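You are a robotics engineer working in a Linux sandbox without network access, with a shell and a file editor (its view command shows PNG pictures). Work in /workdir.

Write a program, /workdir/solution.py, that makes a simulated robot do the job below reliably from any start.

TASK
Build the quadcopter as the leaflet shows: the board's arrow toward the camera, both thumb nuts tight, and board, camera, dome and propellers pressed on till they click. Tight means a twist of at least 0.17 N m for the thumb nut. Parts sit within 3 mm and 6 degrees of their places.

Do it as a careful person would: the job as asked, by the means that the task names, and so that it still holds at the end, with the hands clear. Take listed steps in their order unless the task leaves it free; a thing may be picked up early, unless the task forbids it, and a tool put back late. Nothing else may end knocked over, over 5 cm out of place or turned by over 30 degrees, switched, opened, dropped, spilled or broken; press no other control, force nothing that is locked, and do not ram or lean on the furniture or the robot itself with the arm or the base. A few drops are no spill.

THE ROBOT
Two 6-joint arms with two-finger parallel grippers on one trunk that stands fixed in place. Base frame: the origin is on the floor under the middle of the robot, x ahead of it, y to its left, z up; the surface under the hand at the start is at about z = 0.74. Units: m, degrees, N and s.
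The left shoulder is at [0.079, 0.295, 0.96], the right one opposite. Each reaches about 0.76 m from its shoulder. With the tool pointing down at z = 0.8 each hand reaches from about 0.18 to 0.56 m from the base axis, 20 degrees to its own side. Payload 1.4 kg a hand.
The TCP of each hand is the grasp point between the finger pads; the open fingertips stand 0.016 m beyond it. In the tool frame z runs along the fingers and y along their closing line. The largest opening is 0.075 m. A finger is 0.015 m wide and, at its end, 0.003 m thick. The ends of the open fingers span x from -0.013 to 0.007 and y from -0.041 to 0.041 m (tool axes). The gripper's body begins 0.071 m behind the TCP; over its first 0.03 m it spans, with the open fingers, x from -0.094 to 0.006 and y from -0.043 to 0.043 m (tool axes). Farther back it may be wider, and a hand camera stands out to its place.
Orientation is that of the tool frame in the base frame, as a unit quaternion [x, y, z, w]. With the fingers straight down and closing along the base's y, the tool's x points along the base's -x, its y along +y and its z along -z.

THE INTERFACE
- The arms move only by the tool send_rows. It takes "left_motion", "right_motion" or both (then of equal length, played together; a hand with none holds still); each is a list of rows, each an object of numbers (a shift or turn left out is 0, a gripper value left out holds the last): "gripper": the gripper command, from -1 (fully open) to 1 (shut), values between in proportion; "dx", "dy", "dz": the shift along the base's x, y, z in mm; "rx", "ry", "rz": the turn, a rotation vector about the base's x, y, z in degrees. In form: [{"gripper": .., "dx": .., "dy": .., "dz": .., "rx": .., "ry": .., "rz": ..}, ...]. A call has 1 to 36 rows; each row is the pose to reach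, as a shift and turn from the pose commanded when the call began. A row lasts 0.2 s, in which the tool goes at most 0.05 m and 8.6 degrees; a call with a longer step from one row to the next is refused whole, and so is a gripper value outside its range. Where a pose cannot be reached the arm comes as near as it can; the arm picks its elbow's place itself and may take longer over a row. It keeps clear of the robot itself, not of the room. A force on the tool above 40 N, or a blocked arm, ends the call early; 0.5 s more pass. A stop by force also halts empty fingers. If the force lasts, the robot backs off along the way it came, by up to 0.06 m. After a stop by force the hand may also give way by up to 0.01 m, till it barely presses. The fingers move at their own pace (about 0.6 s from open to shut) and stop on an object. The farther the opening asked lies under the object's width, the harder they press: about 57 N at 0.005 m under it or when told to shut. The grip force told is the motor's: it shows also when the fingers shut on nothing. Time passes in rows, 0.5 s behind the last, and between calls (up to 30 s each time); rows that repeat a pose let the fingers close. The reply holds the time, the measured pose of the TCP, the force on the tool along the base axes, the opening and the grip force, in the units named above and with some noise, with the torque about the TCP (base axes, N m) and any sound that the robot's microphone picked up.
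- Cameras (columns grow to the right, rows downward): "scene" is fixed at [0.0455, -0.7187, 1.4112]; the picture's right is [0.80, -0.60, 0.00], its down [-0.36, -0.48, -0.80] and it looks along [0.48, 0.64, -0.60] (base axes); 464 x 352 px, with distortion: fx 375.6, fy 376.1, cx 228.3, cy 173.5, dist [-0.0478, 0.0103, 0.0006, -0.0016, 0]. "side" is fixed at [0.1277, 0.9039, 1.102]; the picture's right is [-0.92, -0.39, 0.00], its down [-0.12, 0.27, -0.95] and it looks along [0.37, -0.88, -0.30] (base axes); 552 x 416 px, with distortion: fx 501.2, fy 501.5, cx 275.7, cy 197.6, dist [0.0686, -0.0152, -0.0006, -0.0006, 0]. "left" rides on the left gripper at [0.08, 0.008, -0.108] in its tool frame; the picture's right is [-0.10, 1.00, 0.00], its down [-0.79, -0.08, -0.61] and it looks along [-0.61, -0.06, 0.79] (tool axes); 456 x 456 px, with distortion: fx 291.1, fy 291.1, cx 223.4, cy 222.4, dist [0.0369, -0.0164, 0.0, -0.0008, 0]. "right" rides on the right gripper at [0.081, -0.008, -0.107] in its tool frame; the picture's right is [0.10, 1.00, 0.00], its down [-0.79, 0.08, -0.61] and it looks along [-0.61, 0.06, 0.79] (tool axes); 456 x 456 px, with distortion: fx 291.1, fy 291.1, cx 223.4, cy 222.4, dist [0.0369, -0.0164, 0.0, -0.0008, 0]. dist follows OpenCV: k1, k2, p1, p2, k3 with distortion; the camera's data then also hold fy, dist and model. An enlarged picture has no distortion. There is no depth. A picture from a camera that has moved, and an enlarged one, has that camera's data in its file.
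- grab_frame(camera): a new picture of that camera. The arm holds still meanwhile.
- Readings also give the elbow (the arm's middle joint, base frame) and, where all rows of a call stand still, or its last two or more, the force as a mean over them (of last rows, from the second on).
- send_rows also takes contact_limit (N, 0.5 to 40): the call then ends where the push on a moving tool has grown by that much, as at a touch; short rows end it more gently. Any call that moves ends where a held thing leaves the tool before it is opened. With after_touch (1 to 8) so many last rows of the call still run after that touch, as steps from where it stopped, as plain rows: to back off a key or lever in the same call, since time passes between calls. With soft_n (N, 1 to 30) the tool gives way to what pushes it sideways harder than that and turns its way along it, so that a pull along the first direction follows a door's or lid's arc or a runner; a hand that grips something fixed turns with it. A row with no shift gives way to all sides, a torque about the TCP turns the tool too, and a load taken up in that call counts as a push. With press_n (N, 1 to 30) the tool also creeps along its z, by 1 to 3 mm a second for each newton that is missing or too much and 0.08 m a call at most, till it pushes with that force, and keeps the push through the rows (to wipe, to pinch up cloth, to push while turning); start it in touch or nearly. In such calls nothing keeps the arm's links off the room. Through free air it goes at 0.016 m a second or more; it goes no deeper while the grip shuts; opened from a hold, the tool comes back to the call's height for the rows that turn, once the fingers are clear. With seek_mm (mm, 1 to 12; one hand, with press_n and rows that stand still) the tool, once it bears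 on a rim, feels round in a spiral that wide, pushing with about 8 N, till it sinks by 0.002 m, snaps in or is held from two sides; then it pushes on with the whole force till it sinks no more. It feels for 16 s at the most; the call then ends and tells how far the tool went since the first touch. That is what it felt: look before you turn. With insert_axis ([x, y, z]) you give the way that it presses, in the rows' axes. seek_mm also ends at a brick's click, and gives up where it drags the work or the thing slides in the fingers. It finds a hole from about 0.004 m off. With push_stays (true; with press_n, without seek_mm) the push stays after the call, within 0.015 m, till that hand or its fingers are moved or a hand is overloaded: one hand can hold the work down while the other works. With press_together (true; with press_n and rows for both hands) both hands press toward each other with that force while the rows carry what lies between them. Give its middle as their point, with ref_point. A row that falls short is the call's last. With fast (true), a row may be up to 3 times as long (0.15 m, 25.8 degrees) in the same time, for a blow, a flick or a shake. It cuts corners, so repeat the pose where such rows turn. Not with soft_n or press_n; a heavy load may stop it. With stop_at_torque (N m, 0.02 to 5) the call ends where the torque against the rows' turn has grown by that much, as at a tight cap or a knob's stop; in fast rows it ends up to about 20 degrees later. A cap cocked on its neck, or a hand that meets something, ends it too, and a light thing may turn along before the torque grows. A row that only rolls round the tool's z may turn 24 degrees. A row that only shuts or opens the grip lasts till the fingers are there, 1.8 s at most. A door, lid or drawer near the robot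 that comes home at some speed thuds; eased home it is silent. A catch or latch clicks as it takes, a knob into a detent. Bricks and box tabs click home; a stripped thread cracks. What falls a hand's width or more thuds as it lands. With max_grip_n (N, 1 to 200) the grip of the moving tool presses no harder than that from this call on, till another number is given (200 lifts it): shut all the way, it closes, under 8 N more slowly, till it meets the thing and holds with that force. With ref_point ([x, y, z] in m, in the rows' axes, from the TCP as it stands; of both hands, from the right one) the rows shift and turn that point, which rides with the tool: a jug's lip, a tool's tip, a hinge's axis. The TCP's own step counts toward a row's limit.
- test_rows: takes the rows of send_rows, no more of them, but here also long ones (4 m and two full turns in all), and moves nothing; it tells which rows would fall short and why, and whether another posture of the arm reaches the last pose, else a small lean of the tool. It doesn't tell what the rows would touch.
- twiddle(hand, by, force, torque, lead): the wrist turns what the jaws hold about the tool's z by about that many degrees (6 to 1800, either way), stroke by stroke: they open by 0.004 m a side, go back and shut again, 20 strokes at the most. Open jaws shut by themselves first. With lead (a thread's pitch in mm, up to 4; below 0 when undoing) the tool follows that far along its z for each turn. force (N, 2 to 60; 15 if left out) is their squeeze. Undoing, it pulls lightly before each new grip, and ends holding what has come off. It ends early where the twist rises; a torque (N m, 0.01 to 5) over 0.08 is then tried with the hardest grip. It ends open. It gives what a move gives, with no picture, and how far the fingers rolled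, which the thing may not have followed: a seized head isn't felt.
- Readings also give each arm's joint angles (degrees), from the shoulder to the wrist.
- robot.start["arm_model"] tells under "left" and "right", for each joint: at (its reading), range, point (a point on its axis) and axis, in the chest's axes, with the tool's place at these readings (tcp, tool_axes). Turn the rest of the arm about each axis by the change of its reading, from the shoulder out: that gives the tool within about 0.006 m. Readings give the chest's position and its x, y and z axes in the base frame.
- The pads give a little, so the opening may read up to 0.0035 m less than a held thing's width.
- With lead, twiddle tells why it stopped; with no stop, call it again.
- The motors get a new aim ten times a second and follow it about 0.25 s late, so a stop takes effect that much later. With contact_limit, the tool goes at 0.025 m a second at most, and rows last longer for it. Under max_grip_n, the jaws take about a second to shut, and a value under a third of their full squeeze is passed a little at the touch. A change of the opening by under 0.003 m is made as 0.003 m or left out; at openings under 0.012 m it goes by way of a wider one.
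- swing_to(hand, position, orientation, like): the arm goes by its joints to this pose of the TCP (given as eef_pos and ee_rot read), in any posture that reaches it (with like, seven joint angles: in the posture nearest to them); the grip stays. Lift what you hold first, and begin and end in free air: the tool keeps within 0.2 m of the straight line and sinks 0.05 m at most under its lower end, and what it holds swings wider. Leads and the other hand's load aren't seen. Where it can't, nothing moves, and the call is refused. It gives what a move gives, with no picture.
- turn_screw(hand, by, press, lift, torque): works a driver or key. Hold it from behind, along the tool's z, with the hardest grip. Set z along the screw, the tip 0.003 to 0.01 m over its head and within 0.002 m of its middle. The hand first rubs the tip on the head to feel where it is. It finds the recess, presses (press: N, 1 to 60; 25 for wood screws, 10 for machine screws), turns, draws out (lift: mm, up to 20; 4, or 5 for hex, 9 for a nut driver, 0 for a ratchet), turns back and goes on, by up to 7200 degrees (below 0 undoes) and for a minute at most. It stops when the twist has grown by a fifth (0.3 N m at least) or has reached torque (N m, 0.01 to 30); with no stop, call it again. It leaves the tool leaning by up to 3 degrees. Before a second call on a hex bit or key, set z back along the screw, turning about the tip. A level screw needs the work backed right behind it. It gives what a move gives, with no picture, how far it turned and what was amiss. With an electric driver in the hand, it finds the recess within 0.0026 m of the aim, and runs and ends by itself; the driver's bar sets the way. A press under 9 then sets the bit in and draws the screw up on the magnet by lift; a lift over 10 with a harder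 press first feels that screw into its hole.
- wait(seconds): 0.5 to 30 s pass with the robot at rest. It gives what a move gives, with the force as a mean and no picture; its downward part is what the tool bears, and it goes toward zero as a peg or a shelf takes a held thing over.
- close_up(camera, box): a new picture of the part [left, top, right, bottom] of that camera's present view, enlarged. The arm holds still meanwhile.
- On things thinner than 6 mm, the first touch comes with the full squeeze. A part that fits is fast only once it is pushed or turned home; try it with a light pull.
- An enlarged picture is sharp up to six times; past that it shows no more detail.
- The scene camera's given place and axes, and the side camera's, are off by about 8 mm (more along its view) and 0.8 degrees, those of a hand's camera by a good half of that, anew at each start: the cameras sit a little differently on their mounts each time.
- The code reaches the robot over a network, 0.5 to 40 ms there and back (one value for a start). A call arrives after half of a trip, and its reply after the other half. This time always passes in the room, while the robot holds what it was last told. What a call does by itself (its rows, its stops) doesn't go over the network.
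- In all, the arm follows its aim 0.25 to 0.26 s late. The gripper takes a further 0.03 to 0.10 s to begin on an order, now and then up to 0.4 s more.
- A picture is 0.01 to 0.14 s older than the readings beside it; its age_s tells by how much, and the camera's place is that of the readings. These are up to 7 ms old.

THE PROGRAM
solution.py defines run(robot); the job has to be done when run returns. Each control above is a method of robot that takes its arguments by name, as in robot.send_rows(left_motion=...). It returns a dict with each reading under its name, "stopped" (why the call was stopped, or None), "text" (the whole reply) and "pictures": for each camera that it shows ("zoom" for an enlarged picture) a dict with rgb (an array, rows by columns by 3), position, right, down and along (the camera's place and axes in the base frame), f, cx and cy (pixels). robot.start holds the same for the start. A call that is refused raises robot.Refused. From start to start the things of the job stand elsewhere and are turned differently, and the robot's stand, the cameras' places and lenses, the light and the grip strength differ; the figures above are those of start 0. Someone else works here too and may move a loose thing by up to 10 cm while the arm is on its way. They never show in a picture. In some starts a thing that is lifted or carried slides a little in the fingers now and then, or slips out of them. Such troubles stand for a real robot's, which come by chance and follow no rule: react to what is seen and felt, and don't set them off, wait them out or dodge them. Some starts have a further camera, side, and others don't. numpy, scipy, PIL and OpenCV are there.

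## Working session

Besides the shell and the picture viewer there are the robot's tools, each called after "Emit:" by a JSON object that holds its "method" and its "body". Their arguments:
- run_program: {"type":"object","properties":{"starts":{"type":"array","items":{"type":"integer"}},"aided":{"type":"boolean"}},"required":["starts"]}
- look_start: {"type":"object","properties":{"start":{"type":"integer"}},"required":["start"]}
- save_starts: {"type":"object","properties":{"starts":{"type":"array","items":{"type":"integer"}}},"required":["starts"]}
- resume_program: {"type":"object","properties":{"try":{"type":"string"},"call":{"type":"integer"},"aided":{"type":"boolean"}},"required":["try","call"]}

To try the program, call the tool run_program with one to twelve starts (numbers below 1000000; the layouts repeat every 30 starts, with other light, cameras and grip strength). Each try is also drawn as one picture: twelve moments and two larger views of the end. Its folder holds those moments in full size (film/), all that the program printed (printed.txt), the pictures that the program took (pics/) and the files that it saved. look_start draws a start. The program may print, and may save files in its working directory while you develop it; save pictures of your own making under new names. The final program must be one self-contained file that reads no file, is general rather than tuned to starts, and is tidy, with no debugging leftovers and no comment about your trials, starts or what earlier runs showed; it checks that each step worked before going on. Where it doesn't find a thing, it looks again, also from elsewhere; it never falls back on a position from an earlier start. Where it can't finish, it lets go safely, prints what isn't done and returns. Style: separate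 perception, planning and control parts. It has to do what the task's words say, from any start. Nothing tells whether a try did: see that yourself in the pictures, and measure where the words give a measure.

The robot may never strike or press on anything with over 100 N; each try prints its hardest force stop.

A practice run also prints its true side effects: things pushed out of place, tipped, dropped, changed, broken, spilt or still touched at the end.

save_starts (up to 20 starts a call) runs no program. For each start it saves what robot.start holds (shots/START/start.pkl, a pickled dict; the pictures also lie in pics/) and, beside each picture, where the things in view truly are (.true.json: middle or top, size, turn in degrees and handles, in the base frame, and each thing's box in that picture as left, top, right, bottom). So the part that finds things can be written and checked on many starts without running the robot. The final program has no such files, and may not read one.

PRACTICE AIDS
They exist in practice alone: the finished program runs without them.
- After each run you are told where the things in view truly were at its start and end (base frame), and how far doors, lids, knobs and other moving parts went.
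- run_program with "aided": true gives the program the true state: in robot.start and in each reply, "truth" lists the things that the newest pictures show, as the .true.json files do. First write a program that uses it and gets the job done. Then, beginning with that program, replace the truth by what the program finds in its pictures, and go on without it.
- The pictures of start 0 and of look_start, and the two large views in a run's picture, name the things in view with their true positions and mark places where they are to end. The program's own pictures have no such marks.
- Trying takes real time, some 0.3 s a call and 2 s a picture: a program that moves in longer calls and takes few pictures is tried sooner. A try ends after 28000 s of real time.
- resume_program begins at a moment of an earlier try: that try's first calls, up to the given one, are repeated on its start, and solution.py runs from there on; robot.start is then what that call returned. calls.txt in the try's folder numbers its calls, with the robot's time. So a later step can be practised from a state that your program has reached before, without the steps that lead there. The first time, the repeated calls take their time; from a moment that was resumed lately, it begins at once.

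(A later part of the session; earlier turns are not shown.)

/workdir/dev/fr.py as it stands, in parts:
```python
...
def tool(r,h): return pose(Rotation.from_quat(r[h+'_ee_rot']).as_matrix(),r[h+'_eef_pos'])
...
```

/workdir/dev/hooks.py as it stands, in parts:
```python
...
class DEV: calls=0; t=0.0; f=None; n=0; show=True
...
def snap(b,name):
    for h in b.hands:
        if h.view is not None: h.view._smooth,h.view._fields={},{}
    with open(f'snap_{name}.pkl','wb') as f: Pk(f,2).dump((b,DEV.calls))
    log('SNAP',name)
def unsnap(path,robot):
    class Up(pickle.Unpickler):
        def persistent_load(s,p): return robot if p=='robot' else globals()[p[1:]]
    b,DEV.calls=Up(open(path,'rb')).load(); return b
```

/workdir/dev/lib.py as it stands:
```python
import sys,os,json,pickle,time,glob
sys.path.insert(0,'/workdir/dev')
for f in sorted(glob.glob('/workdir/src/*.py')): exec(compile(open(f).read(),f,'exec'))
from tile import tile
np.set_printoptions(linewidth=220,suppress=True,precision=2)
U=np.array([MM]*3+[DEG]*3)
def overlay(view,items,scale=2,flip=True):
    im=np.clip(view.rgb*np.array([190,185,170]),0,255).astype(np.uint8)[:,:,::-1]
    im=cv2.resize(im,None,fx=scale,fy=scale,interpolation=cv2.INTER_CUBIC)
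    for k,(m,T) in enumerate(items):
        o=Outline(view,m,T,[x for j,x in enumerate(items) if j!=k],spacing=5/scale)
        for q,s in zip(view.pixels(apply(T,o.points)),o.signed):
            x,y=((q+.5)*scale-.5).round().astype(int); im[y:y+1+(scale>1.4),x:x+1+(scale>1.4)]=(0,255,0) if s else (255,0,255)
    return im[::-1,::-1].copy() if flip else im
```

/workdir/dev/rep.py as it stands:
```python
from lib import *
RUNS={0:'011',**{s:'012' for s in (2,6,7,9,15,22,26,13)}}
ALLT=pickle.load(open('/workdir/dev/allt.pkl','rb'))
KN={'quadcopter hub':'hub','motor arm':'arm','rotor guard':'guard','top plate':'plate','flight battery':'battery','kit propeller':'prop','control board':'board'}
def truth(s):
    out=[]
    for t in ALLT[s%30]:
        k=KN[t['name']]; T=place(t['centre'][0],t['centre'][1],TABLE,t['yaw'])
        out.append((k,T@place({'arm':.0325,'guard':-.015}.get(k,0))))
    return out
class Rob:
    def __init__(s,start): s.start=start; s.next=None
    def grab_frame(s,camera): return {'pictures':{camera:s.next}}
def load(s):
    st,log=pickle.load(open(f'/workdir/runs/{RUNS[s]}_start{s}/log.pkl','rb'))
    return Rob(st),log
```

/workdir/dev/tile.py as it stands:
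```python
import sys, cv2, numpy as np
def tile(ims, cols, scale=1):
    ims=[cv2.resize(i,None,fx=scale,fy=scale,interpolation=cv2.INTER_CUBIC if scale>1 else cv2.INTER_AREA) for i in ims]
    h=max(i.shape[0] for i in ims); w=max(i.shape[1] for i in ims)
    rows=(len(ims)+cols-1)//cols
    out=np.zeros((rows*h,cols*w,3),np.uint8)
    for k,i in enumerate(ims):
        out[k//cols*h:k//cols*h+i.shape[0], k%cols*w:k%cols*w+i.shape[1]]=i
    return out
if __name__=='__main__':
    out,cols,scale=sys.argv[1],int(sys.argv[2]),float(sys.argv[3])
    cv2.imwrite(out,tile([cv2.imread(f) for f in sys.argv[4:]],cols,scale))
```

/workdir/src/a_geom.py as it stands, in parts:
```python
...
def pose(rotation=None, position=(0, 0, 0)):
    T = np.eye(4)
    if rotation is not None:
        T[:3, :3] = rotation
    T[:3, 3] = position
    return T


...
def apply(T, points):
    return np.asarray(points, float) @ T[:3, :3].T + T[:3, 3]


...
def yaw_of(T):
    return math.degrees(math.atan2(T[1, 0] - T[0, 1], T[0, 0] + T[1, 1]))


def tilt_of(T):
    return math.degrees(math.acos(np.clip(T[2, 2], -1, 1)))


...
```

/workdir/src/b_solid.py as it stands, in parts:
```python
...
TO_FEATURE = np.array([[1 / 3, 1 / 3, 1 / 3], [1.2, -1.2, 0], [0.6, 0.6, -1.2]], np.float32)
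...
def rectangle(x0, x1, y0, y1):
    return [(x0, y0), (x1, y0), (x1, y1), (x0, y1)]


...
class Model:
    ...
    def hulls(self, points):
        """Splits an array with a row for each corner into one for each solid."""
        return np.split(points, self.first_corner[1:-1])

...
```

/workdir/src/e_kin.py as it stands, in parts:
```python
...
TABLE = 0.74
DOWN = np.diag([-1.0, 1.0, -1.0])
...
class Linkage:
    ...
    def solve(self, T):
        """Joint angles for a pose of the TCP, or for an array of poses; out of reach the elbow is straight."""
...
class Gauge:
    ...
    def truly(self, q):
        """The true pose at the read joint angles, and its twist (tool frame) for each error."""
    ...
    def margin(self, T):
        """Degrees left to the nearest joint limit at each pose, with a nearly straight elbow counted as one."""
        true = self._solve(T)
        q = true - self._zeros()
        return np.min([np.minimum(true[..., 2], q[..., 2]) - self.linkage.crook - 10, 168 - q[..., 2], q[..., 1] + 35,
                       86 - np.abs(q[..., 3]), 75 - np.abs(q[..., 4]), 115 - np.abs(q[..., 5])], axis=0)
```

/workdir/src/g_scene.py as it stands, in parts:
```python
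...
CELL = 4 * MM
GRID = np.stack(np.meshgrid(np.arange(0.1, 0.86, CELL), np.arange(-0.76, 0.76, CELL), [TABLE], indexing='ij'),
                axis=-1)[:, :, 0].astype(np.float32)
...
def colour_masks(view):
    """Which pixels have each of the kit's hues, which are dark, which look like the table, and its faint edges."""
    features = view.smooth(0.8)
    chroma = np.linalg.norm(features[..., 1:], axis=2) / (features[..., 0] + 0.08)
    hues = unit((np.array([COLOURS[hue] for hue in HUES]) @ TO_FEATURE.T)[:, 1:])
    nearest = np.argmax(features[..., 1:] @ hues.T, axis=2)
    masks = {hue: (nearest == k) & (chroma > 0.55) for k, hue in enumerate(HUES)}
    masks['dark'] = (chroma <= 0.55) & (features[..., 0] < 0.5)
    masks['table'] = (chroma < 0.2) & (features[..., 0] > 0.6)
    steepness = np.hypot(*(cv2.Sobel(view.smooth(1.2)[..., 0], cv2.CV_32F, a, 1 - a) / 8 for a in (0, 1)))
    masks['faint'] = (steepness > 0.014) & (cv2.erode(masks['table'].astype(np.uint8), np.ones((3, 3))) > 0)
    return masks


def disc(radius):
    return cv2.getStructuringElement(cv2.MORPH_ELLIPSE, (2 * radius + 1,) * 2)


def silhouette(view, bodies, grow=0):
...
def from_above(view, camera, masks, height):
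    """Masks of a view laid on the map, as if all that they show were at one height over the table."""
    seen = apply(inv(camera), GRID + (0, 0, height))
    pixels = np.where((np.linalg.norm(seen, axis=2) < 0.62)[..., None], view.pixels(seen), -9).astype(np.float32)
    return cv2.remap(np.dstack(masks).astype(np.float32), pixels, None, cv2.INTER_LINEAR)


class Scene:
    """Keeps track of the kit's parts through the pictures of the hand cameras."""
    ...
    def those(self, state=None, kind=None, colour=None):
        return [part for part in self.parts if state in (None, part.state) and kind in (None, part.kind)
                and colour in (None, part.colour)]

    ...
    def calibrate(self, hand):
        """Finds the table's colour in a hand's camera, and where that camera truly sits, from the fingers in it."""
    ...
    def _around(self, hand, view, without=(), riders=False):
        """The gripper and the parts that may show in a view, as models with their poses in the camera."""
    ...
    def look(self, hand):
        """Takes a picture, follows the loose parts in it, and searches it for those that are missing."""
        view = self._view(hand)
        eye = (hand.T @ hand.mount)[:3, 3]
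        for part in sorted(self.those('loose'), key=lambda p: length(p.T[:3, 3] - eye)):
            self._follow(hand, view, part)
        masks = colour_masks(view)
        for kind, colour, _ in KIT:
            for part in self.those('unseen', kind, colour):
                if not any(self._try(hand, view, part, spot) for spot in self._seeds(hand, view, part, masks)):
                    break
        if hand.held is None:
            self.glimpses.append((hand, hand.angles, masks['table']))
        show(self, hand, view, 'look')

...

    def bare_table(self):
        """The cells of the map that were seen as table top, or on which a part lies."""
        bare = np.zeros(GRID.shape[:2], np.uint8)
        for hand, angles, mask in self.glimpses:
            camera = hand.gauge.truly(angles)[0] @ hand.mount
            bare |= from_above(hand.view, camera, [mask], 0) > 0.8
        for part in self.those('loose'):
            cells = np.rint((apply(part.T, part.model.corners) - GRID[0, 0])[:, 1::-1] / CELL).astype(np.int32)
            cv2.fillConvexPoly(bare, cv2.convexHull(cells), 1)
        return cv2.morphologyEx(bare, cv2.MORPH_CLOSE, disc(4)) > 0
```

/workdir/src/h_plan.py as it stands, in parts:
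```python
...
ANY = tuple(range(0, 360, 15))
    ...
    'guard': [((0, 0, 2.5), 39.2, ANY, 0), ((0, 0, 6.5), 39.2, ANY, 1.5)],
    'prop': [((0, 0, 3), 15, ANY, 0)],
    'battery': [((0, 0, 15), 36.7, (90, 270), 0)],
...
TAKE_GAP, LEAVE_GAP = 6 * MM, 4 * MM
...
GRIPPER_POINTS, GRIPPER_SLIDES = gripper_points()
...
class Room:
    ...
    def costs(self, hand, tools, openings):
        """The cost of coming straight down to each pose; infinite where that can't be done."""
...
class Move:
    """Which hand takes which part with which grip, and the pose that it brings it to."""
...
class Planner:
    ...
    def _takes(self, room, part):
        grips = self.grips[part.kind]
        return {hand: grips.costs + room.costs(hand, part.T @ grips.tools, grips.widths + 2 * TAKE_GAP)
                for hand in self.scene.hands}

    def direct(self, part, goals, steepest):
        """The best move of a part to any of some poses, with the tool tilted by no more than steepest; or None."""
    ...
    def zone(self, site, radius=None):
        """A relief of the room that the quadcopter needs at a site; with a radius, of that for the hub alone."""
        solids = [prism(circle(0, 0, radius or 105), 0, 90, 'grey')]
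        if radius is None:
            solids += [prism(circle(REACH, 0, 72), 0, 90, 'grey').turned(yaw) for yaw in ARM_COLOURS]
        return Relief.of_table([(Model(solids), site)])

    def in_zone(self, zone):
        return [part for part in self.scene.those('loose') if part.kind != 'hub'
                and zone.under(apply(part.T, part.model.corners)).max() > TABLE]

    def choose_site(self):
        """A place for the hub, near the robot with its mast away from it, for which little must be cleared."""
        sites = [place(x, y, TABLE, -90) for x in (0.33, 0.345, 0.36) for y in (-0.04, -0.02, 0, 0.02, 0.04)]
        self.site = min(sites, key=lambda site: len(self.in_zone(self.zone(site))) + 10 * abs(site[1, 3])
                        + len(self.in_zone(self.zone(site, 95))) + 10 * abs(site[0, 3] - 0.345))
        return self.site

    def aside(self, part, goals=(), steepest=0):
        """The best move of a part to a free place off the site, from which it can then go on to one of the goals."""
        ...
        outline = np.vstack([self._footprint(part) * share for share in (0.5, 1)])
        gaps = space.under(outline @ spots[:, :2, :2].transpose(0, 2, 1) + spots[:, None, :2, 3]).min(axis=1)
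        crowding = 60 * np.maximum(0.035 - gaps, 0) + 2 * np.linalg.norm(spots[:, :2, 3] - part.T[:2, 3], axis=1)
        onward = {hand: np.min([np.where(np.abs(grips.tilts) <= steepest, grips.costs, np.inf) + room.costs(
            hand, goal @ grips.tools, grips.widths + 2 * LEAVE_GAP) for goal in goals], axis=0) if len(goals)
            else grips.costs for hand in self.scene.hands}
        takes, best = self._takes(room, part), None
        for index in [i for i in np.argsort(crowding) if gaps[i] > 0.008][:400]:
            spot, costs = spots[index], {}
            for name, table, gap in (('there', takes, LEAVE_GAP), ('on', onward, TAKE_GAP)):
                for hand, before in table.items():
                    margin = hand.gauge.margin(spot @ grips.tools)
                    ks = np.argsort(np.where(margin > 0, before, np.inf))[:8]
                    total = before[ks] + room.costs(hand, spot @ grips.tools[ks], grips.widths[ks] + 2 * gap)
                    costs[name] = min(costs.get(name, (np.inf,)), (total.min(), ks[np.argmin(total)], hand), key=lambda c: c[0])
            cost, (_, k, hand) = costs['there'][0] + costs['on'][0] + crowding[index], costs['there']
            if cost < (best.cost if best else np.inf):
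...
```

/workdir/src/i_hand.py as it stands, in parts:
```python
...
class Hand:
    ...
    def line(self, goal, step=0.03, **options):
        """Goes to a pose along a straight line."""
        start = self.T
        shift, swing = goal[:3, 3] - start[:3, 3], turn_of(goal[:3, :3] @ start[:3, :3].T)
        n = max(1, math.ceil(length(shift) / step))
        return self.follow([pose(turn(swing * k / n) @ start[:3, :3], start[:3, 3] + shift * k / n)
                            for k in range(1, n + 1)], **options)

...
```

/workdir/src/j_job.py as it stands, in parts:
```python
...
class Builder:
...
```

```bash
cd /workdir/runs/013_start0 && grep -E "confirm|calib|PART|LOST|moved|SNAP" log.txt | cut -c1-150; grep rows log.txt | head -2; tail -3 calls.txt; python3 ../../dev/tile.py ../../v/a.png 6 0.62 o*confirm.jpg
```

```text
6 6s calibrate left 0.83 [-5.06  5.74  3.39 -0.04 -0.27 -0.21] [215. 202. 163.]
9 7s confirm grey hub 0.87 887.80 (0.98 0.95) 3.43
10 7s confirm black plate 0.78 501.20 (0.96 0.78) 0.72
11 7s confirm red arm 0.90 549.20 (0.88 1.00) 1.99
12 7s confirm yellow guard 0.86 813.40 (1.00 0.99) 0.41
13 7s confirm blue prop 0.66 229.40 (0.95 0.64) 0.84
14 7s confirm white dome 0.34 45.20 (0.82 1.00) 0.12
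15 7s confirm white dome 0.65 98.00 (1.00 1.00) 0.63
18 13s confirm teal battery 0.88 240.00 (0.93 0.53) 0.66
19 13s confirm white arm 0.84 383.80 (0.98 0.96) 0.22
20 13s confirm green board 0.80 319.20 (0.93 1.00) 0.50
21 13s confirm red camera 0.82 202.40 (0.97 1.00) 0.53
22 13s confirm purple nut 0.86 132.20 (0.99 1.00) 0.53
23 13s confirm purple nut 0.84 43.20 (1.00 0.71) 0.94
28 23s confirm yellow guard 0.85 617.00 (1.00 0.90) 0.41
29 23s confirm blue prop 0.80 203.60 (0.99 1.00) 1.45
30 23s confirm orange prop 0.80 189.20 (0.99 1.00) 1.67
36 32s calibrate right 0.92 [ 1.49  6.17 -5.92 -0.07 -0.08  0.19] [238. 215. 178.]
38 33s moved? 0.63 [-0.42 -0.61 -0.04 -0.01  0.    1.99]
39 33s confirm red arm 0.85 536.60 (0.87 1.00) 0.99
40 33s confirm yellow guard 0.79 766.60 (0.98 0.95) 1.16
43 37s confirm yellow guard 0.83 401.00 (0.98 0.51) 2.20
44 37s confirm orange prop 0.80 224.00 (0.99 0.91) 1.30
51 49s confirm white arm 0.78 411.20 (0.97 0.97) 0.85
51 49s SNAP survey
51 49s PART grey hub [51.14  3.41] -179.76
51 49s PART black plate [ 48.91 -10.12] 1.07
51 49s PART teal battery [28.59 30.14] 25.10
51 49s PART red arm [42.01 14.35] -177.05
51 49s PART red arm [ 44.65 -20.34] -163.49
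51 49s PART white arm [47.14 29.69] 92.74
51 49s PART white arm [ 62.27 -19.45] -111.73
51 49s PART yellow guard [61.33 25.73] 89.94
51 49s PART yellow guard [58.36 40.74] -76.88
51 49s PART yellow guard [ 67.89 -33.07] -69.27
51 49s PART yellow guard [ 46.72 -36.5 ] 133.51
51 49s PART blue prop [37.05  1.93] 3.03
51 49s PART blue prop [35.4  38.05] 175.30
51 49s PART orange prop [43.13 42.56] 3.26
51 49s PART orange prop [ 29.78 -30.67] 86.62
51 49s PART green board [36.31 30.77] 151.12
51 49s PART red camera [36.42 18.85] -13.89
51 49s PART purple nut [33.38 11.21] 0.11
51 49s PART purple nut [65.13 -5.93] -0.11
51 49s PART white dome [60.59 16.58] -0.34
2 4s rows right 10 {} stopped=None  right joints allow a turn about the tool's z of=[140.0, -110.0] F [3.3, -1.5, 2.3] M [0.01, 0.04, -0.07] w 0.08
4 6s rows left 5 {} stopped=None  left joints allow a turn about the tool's z of=[120.0, -110.0] F [2.9, -1.9, 1.1] M [0.05, -0.04, 0.1] w 0.08
49 48.6 s send_rows
50 48.7 s grab_frame
51 49.1 s close_up
```

View /workdir/v/a.png

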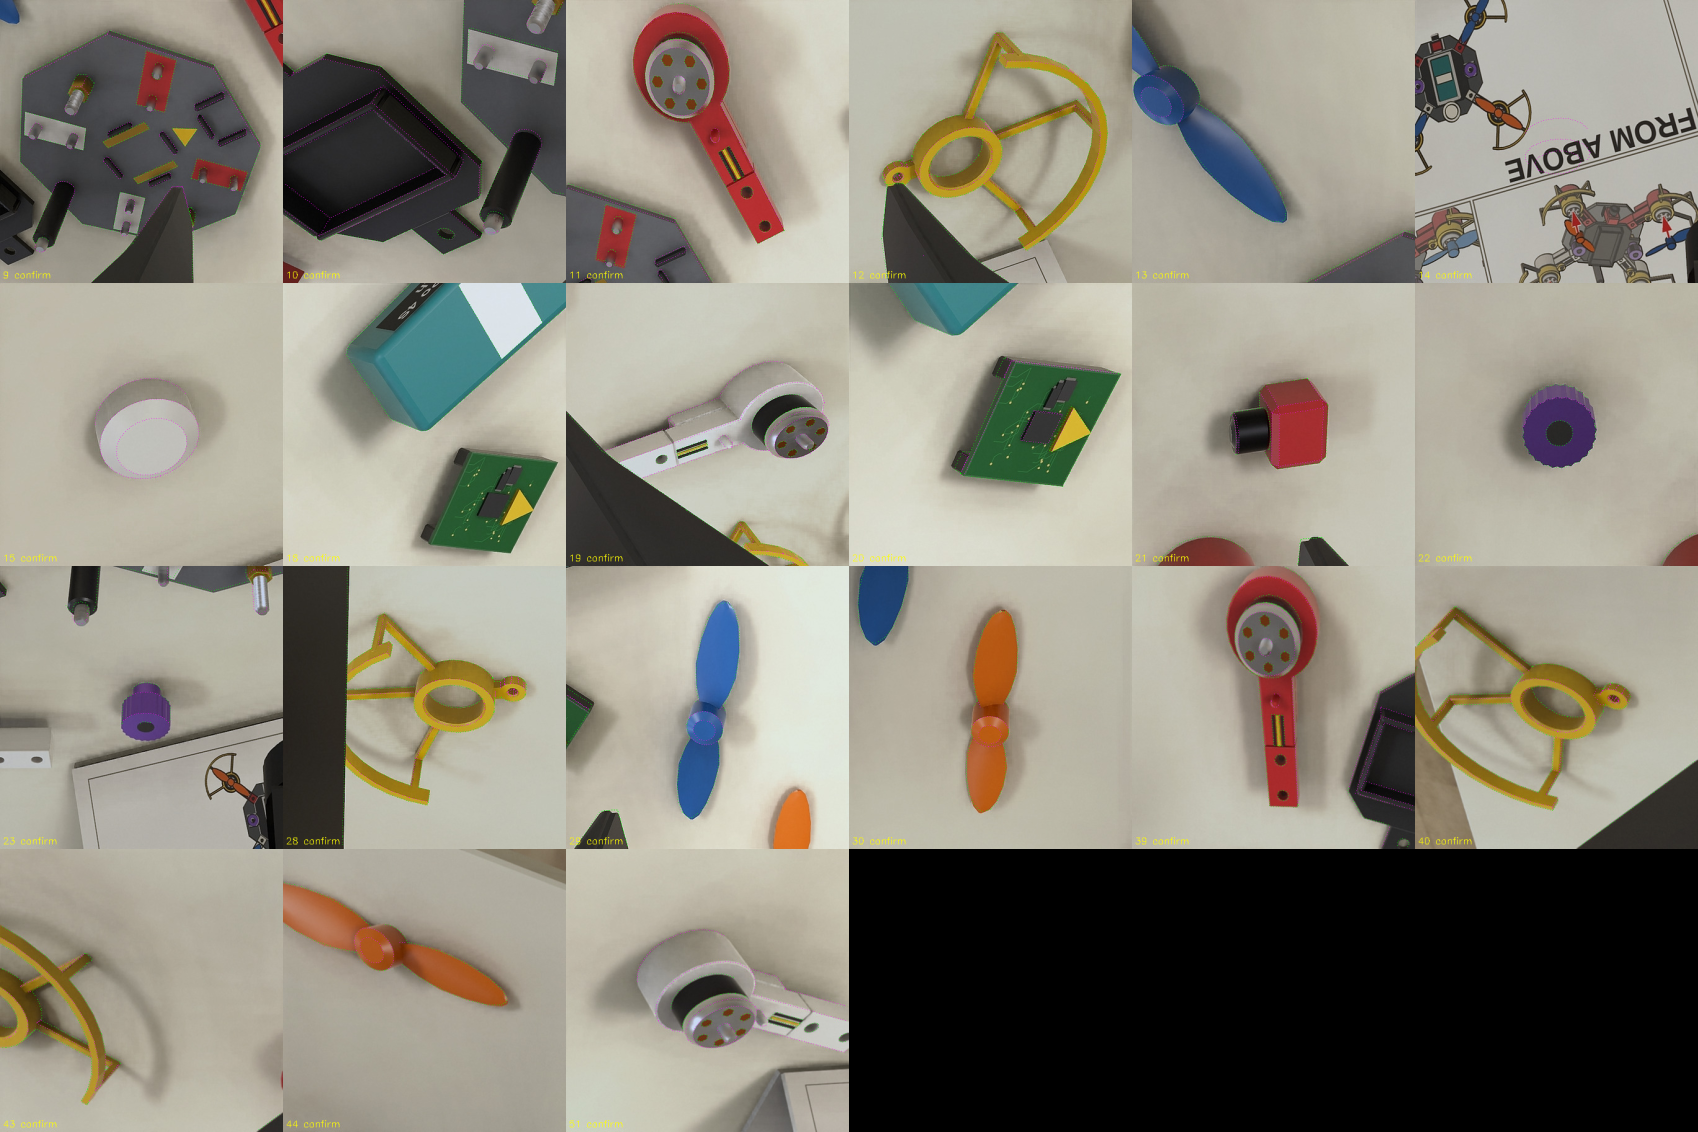

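```bash
cd /workdir && cat >> dev/lib.py <<'E'
exec(open('/workdir/dev/hooks.py').read())
DEV.f=sys.stdout; DEV.show=False
def topview(b,extra=()):
    sc=b.scene; s=900; im=np.full((int(.76*s),int(1.4*s),3),60,np.uint8)
    px=lambda p:np.c_[(.7-p[...,1])*s,(.86-p[...,0])*s].round().astype(np.int32)
    if b.planner is not None:
        for q in px(GRID[b.planner.unknown.heights<TABLE]): cv2.rectangle(im,tuple(q-2),tuple(q+2),(170,170,170),-1)
    items=[(p.model,p.T) for p in sc.parts if p.state!='unseen']+list(extra); hs=[]
    for m,T in items:
        for h,f in zip(m.hulls(apply(T,m.corners)),m.features): hs.append((h[:,2].max(),px(h),np.clip(np.linalg.solve(TO_FEATURE,f)[::-1]*235,0,255)))
    for z,q,c in sorted(hs,key=lambda x:x[0]): cv2.fillConvexPoly(im,cv2.convexHull(q),tuple(map(float,c)))
    return im
E
cd dev && export OMP_NUM_THREADS=1 OPENBLAS_NUM_THREADS=1 && cat > t8.py <<'E'
from lib import *
b=unsnap('../runs/013_start0/snap_survey.pkl',None); t=time.time(); b.planner=P=Planner(b.scene); print(len(GRIPPER_POINTS),time.time()-t)
for k,g in P.grips.items(): print(k,len(g.tools),np.unique(g.tilts,return_counts=True)[1])
site=P.choose_site(); print(site[:2,3],time.time()-t)
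print([str(p) for p in P.in_zone(P.zone(site,95))],[str(p) for p in P.in_zone(P.zone(site))])
ex=[]
for p in P.in_zone(P.zone(site)):
    t=time.time(); m=P.aside(p); print(p,m.hand.name,m.cost,m.goal[:2,3],yaw_of(m.goal),time.time()-t); p.local=m.goal
m=P.direct(b.scene.hub,[site],20); print(m.hand.name,m.cost,180-tilt_of(m.tool),yaw_of(site@m.tool@pose(DOWN)))
room=P.room()
for p in b.scene.parts:
    tk=P._takes(P.room(p),p); g=P.grips[p.kind]
    print(p,[(h.name,int(np.isfinite(c).sum()),round(c.min(),1),g.tilts[np.argmin(c)]) for h,c in tk.items() if np.isfinite(c).any()])
cv2.imwrite('../v/a.png',topview(b))
E
python3 t8.py
```

```text
604 0.44799351692199707
hub 192 [24 24 24 24 24 24 24 24]
plate 16 [2 2 2 2 2 2 2 2]
battery 16 [2 2 2 2 2 2 2 2]
arm 204 [24 26 26 26 26 24 26 26]
guard 258 [28 26 28 32 34 34 38 38]
prop 32 [2 2 6 2 2 6 6 6]
board 32 [4 4 4 4 4 4 4 4]
camera 16 [2 2 2 2 2 2 2 2]
nut 192 [24 24 24 24 24 24 24 24]
dome 192 [24 24 24 24 24 24 24 24]
[ 0.34 -0.02] 0.5180168151855469
['blue prop'] ['black plate', 'red arm', 'blue prop']Traceback (most recent call last):
  File "/workdir/dev/t8.py", line 8, in <module>
    t=time.time(); m=P.aside(p); print(p,m.hand.name,m.cost,m.goal[:2,3],yaw_of(m.goal),time.time()-t); p.local=m.goal
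                     ~~~~~~~^^^
  File "/workdir/src/h_plan.py", line 205, in aside
    cost, (_, k, hand) = costs['there'][0] + costs['on'][0] + crowding[index], costs['there']
          ^^^^^^^^^^^^
ValueError: not enough values to unpack (expected 3, got 1)
```

View /workdir/v/a.png

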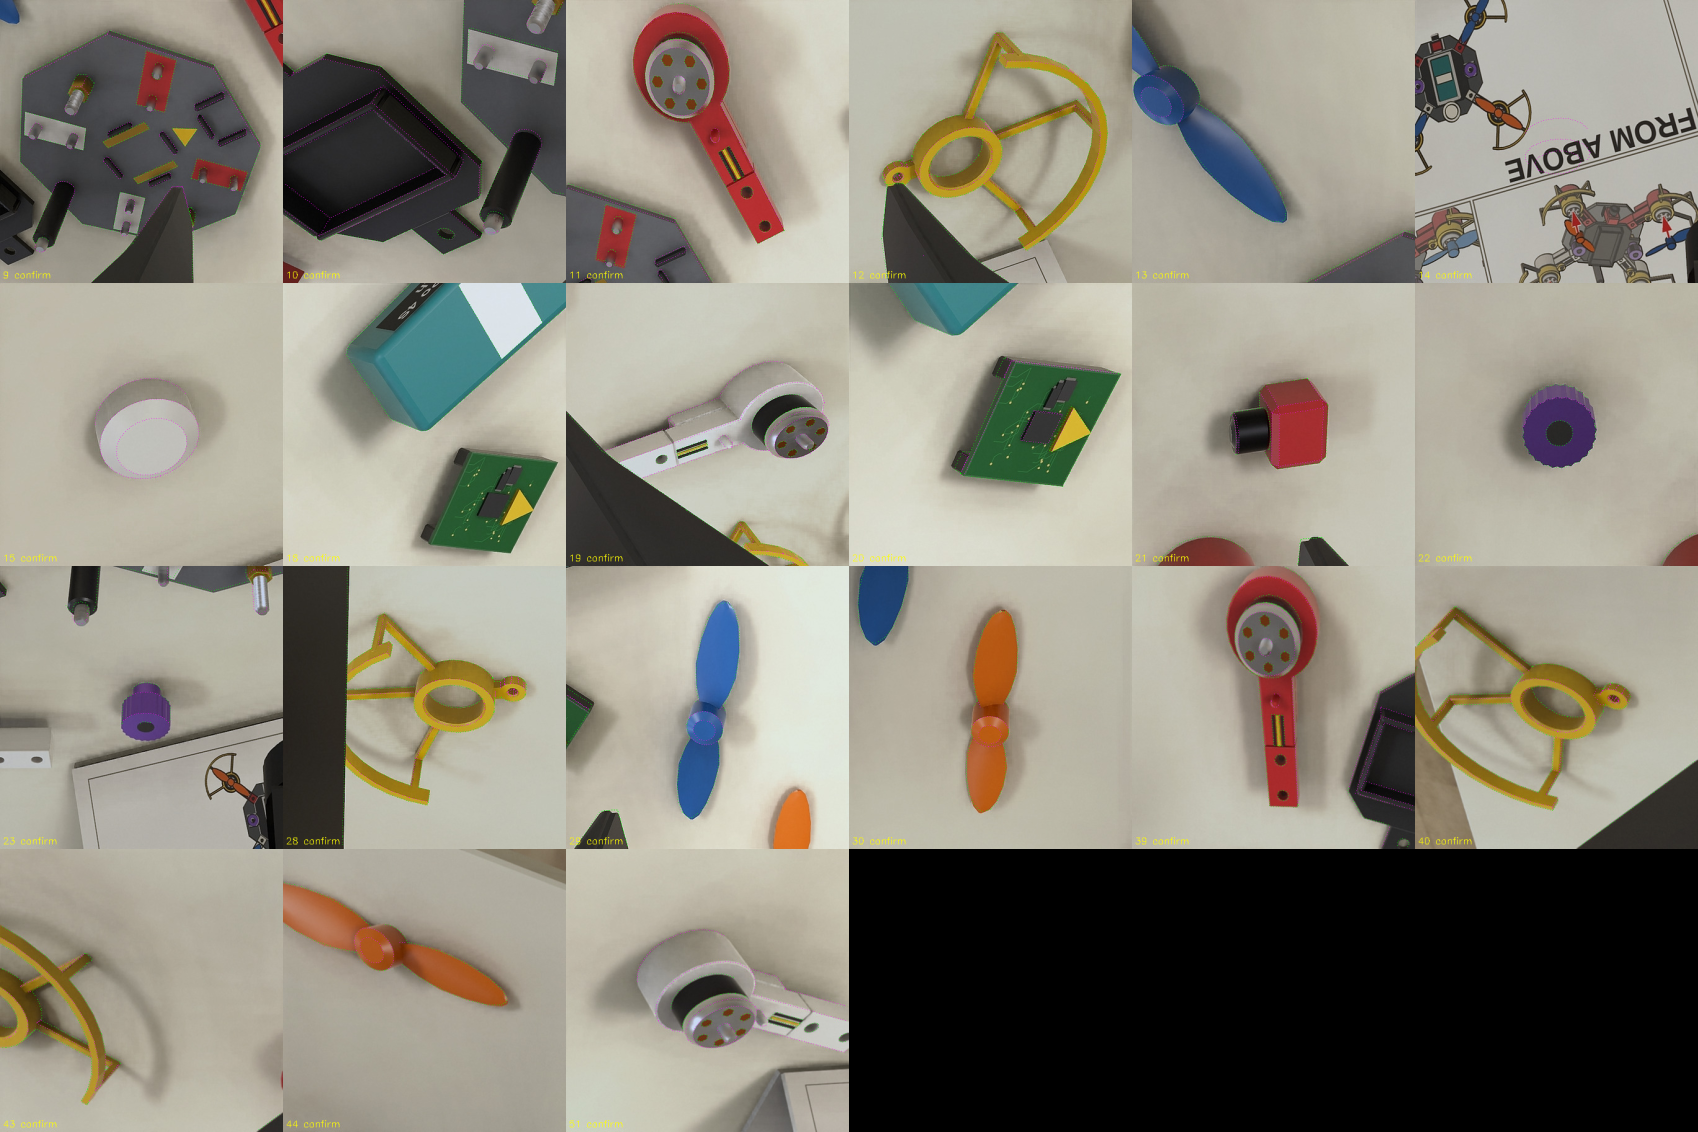

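```bash
cd /workdir && python3 - <<'E'
s=open('src/h_plan.py').read()
a=s.index("            spot, costs = spots[index], {}")
s=s[:a]+'''            cost, hand, k = self._cheapest(room, grips, spots[index], takes, LEAVE_GAP)
            cost += crowding[index]
            if cost < (best.cost if best else np.inf):
                cost += self._cheapest(room, grips, spots[index], onward, TAKE_GAP)[0]
                if cost < (best.cost if best else np.inf):
                    best = Move(cost, hand, part, grips.tools[k], grips.widths[k], spots[index])
        return best

    @staticmethod
    def _cheapest(room, grips, T, other_costs, gap):
        """The cost, hand and grip that suit a part at T best, given what each costs elsewhere."""
        options = []
        for hand, before in other_costs.items():
            ks = np.argsort(np.where(hand.gauge.margin(T @ grips.tools) > 0, before, np.inf))[:8]
            total = before[ks] + room.costs(hand, T @ grips.tools[ks], grips.widths[ks] + 2 * gap)
            options.append((total.min(), hand, ks[np.argmin(total)]))
        return min(options, key=lambda option: option[0])
'''
s=s.replace("'prop': [((0, 0, 3), 15, ANY, 0)],","'prop': [((0, 0, 3), 15, ANY, 0), ((0, 0, 9.8), 15, ANY, 3)],")
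open('src/h_plan.py','w').write(s)
E
cd dev && export OMP_NUM_THREADS=1 OPENBLAS_NUM_THREADS=1 && python3 t8.py
```

```text
604 0.699333906173706
hub 192 [24 24 24 24 24 24 24 24]
plate 16 [2 2 2 2 2 2 2 2]
battery 16 [2 2 2 2 2 2 2 2]
arm 204 [24 26 26 26 26 24 26 26]
guard 258 [28 26 28 32 34 34 38 38]
prop 224 [26 26 30 26 26 30 30 30]
board 32 [4 4 4 4 4 4 4 4]
camera 16 [2 2 2 2 2 2 2 2]
nut 192 [24 24 24 24 24 24 24 24]
dome 192 [24 24 24 24 24 24 24 24]
[ 0.34 -0.02] 0.8184599876403809
['blue prop'] ['black plate', 'red arm', 'blue prop']
black plate right 1.5089615517446555 [ 0.37 -0.24] -59.99999999999999 0.621408224105835
red arm left 0.8226457958669413 [0.43 0.18] 180.0 2.1121060848236084
blue prop right 0.886880227186532 [ 0.51 -0.26] 0.0 2.07271671295166
right 1.7089957930357271 16.00000000000003 105.00000000000001
grey hub [('left', 38, np.float64(2.0), np.int64(24)), ('right', 54, np.float64(1.3), np.int64(16))]
black plate [('right', 8, np.float64(0.0), np.int64(0))]
teal battery [('left', 11, np.float64(0.3), np.int64(0))]
red arm [('left', 121, np.float64(0.0), np.int64(0)), ('right', 16, np.float64(3.8), np.int64(40))]
red arm [('left', 10, np.float64(3.8), np.int64(40)), ('right', 121, np.float64(0.0), np.int64(0))]
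white arm [('left', 128, np.float64(0.4), np.int64(0))]
white arm [('right', 28, np.float64(2.5), np.int64(24))]
yellow guard [('left', 42, np.float64(2.1), np.int64(24))]
yellow guard [('left', 64, np.float64(1.6), np.int64(16))]
yellow guard [('right', 21, np.float64(3.3), np.int64(40))]
yellow guard [('right', 143, np.float64(2.5), np.int64(-10))]
blue prop [('right', 123, np.float64(0.0), np.int64(0))]
blue prop [('left', 133, np.float64(0.0), np.int64(0))]
orange prop [('left', 132, np.float64(0.0), np.int64(0))]
orange prop [('left', 15, np.float64(3.9), np.int64(40)), ('right', 131, np.float64(1.1), np.int64(0))]
green board [('left', 18, np.float64(0.1), np.int64(0)), ('right', 1, np.float64(6.7), np.int64(48))]
red camera [('left', 14, np.float64(0.5), np.int64(0)), ('right', 3, np.float64(2.7), np.int64(32))]
purple nut [('left', 115, np.float64(0.0), np.int64(0)), ('right', 93, np.float64(0.7), np.int64(8))]
purple nut [('right', 10, np.float64(3.3), np.int64(40))]
white dome [('left', 27, np.float64(2.0), np.int64(24))]
```

View /workdir/v/a.png

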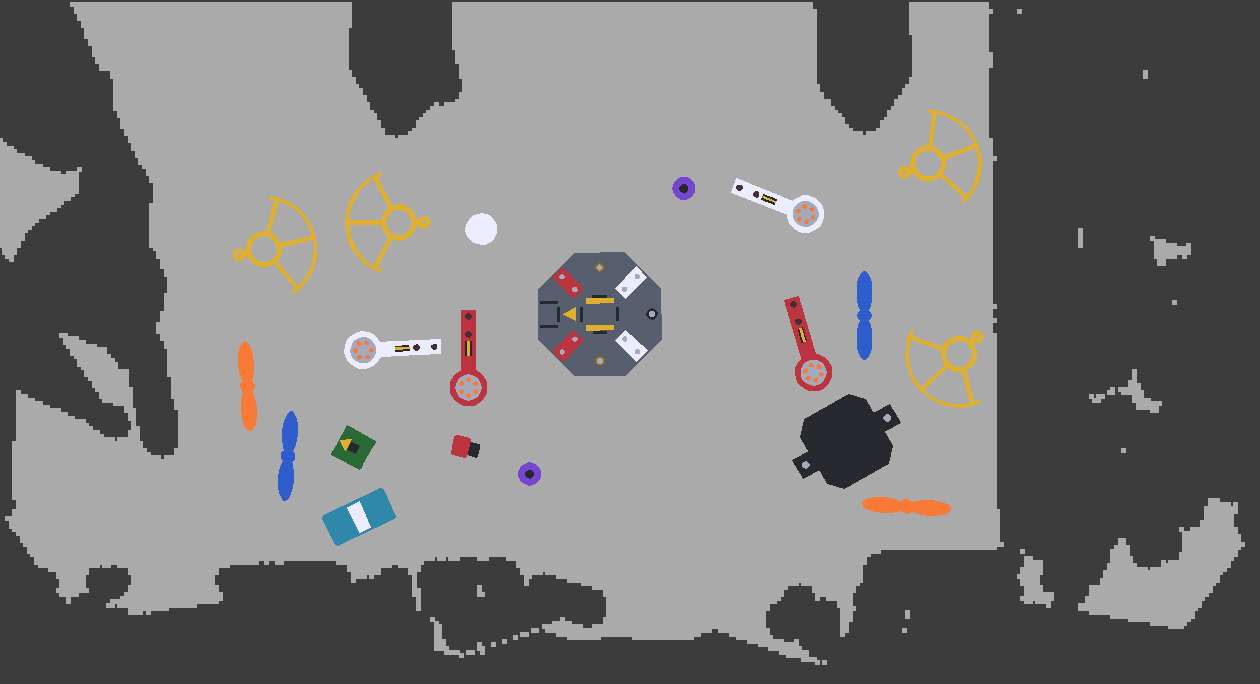

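```bash
cd /workdir && python3 - <<'E'
s=open('src/g_scene.py').read()
a=s.index("    def bare_table(self):")
s=s[:a]+'''    def bare_table(self):
        """The cells of the map that mostly showed as table top, or on which a part lies."""
        votes = sum(from_above(hand.view, hand.gauge.truly(angles)[0] @ hand.mount, [vote], 0)
                    for hand, angles, vote in self.glimpses)
        bare = (votes > 0.3).astype(np.uint8)
        for part in self.those('loose'):
            cells = np.rint((apply(part.T, part.model.corners) - GRID[0, 0])[:, 1::-1] / CELL).astype(np.int32)
            cv2.fillConvexPoly(bare, cv2.convexHull(cells), 1)
        bare = cv2.morphologyEx(cv2.morphologyEx(bare, cv2.MORPH_CLOSE, disc(4)), cv2.MORPH_OPEN, disc(6))
        _, labels, stats, _ = cv2.connectedComponentsWithStats(bare)
        return labels == 1 + np.argmax(stats[1:, cv2.CC_STAT_AREA])
'''
s=s.replace('''        if hand.held is None:
            self.glimpses.append((hand, hand.angles, masks['table']))
''','''        if self.hub.parent is None and not self.those('mounted'):
            vote = np.where(masks['table'], 1, -1) * ~silhouette(view, self._around(hand, view), 5)
            self.glimpses.append((hand, hand.angles, vote.astype(np.int8)))
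''')
s=s.replace("masks['table'] = (chroma < 0.2) & (features[..., 0] > 0.6)","masks['table'] = (chroma < 0.16) & (features[..., 0] > 0.55)")
open('src/g_scene.py','w').write(s)
E
cd dev && cat > t6.py <<'E'
from rep import *
import lib
if not int(os.environ.get('V',0)): DEV.f=open('/dev/null','w')
def close_up(s,camera,box): return {'pictures':{'zoom':s.zoom}}
Rob.close_up=close_up
Scene._zoom=lambda s,h,m,T:h.view
ims=[]
for s in ([int(a) for a in sys.argv[1:]] or RUNS):
    rob,lg=load(s); b=Builder(rob); H=b.hands; sc=b.scene; t=time.time()
    for h in H:
        fr=[e for e in lg if e['kind']=='frame' and e['h']==h.name]
        rob.next=fr[2]['p']; rob.zoom=[e for e in lg if e['kind']=='fingers' and e['h']==h.name][0]['p']; ok=sc.calibrate(h)
        for i in (2,3,4,0,1):
            rob.next=fr[i]['p']; sc.look(h)
    b.planner=Planner(sc); print(s,f'{time.time()-t:.0f}s','missing',[str(p) for p in sc.those('unseen')])
    for h in H: h.robot=None
    b.robot=None; snap(b,f's{s}')
    im=topview(b)
    for x in (.2,.25): cv2.line(im,(0,int((.86-x)*900)),(2000,int((.86-x)*900)),(0,0,255))
    ims.append(im)
cv2.imwrite('../v/a.png',tile(ims,3,.45))
E
export OMP_NUM_THREADS=1 OPENBLAS_NUM_THREADS=1; python3 t6.py
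```

```text
0 17s missing ['white arm']
2 18s missing []
6 24s missing []
7 22s missing ['white arm']
9 13s missing []
15 23s missing ['white arm']
22 16s missing []
26 19s missing []
13 12s missing []
```

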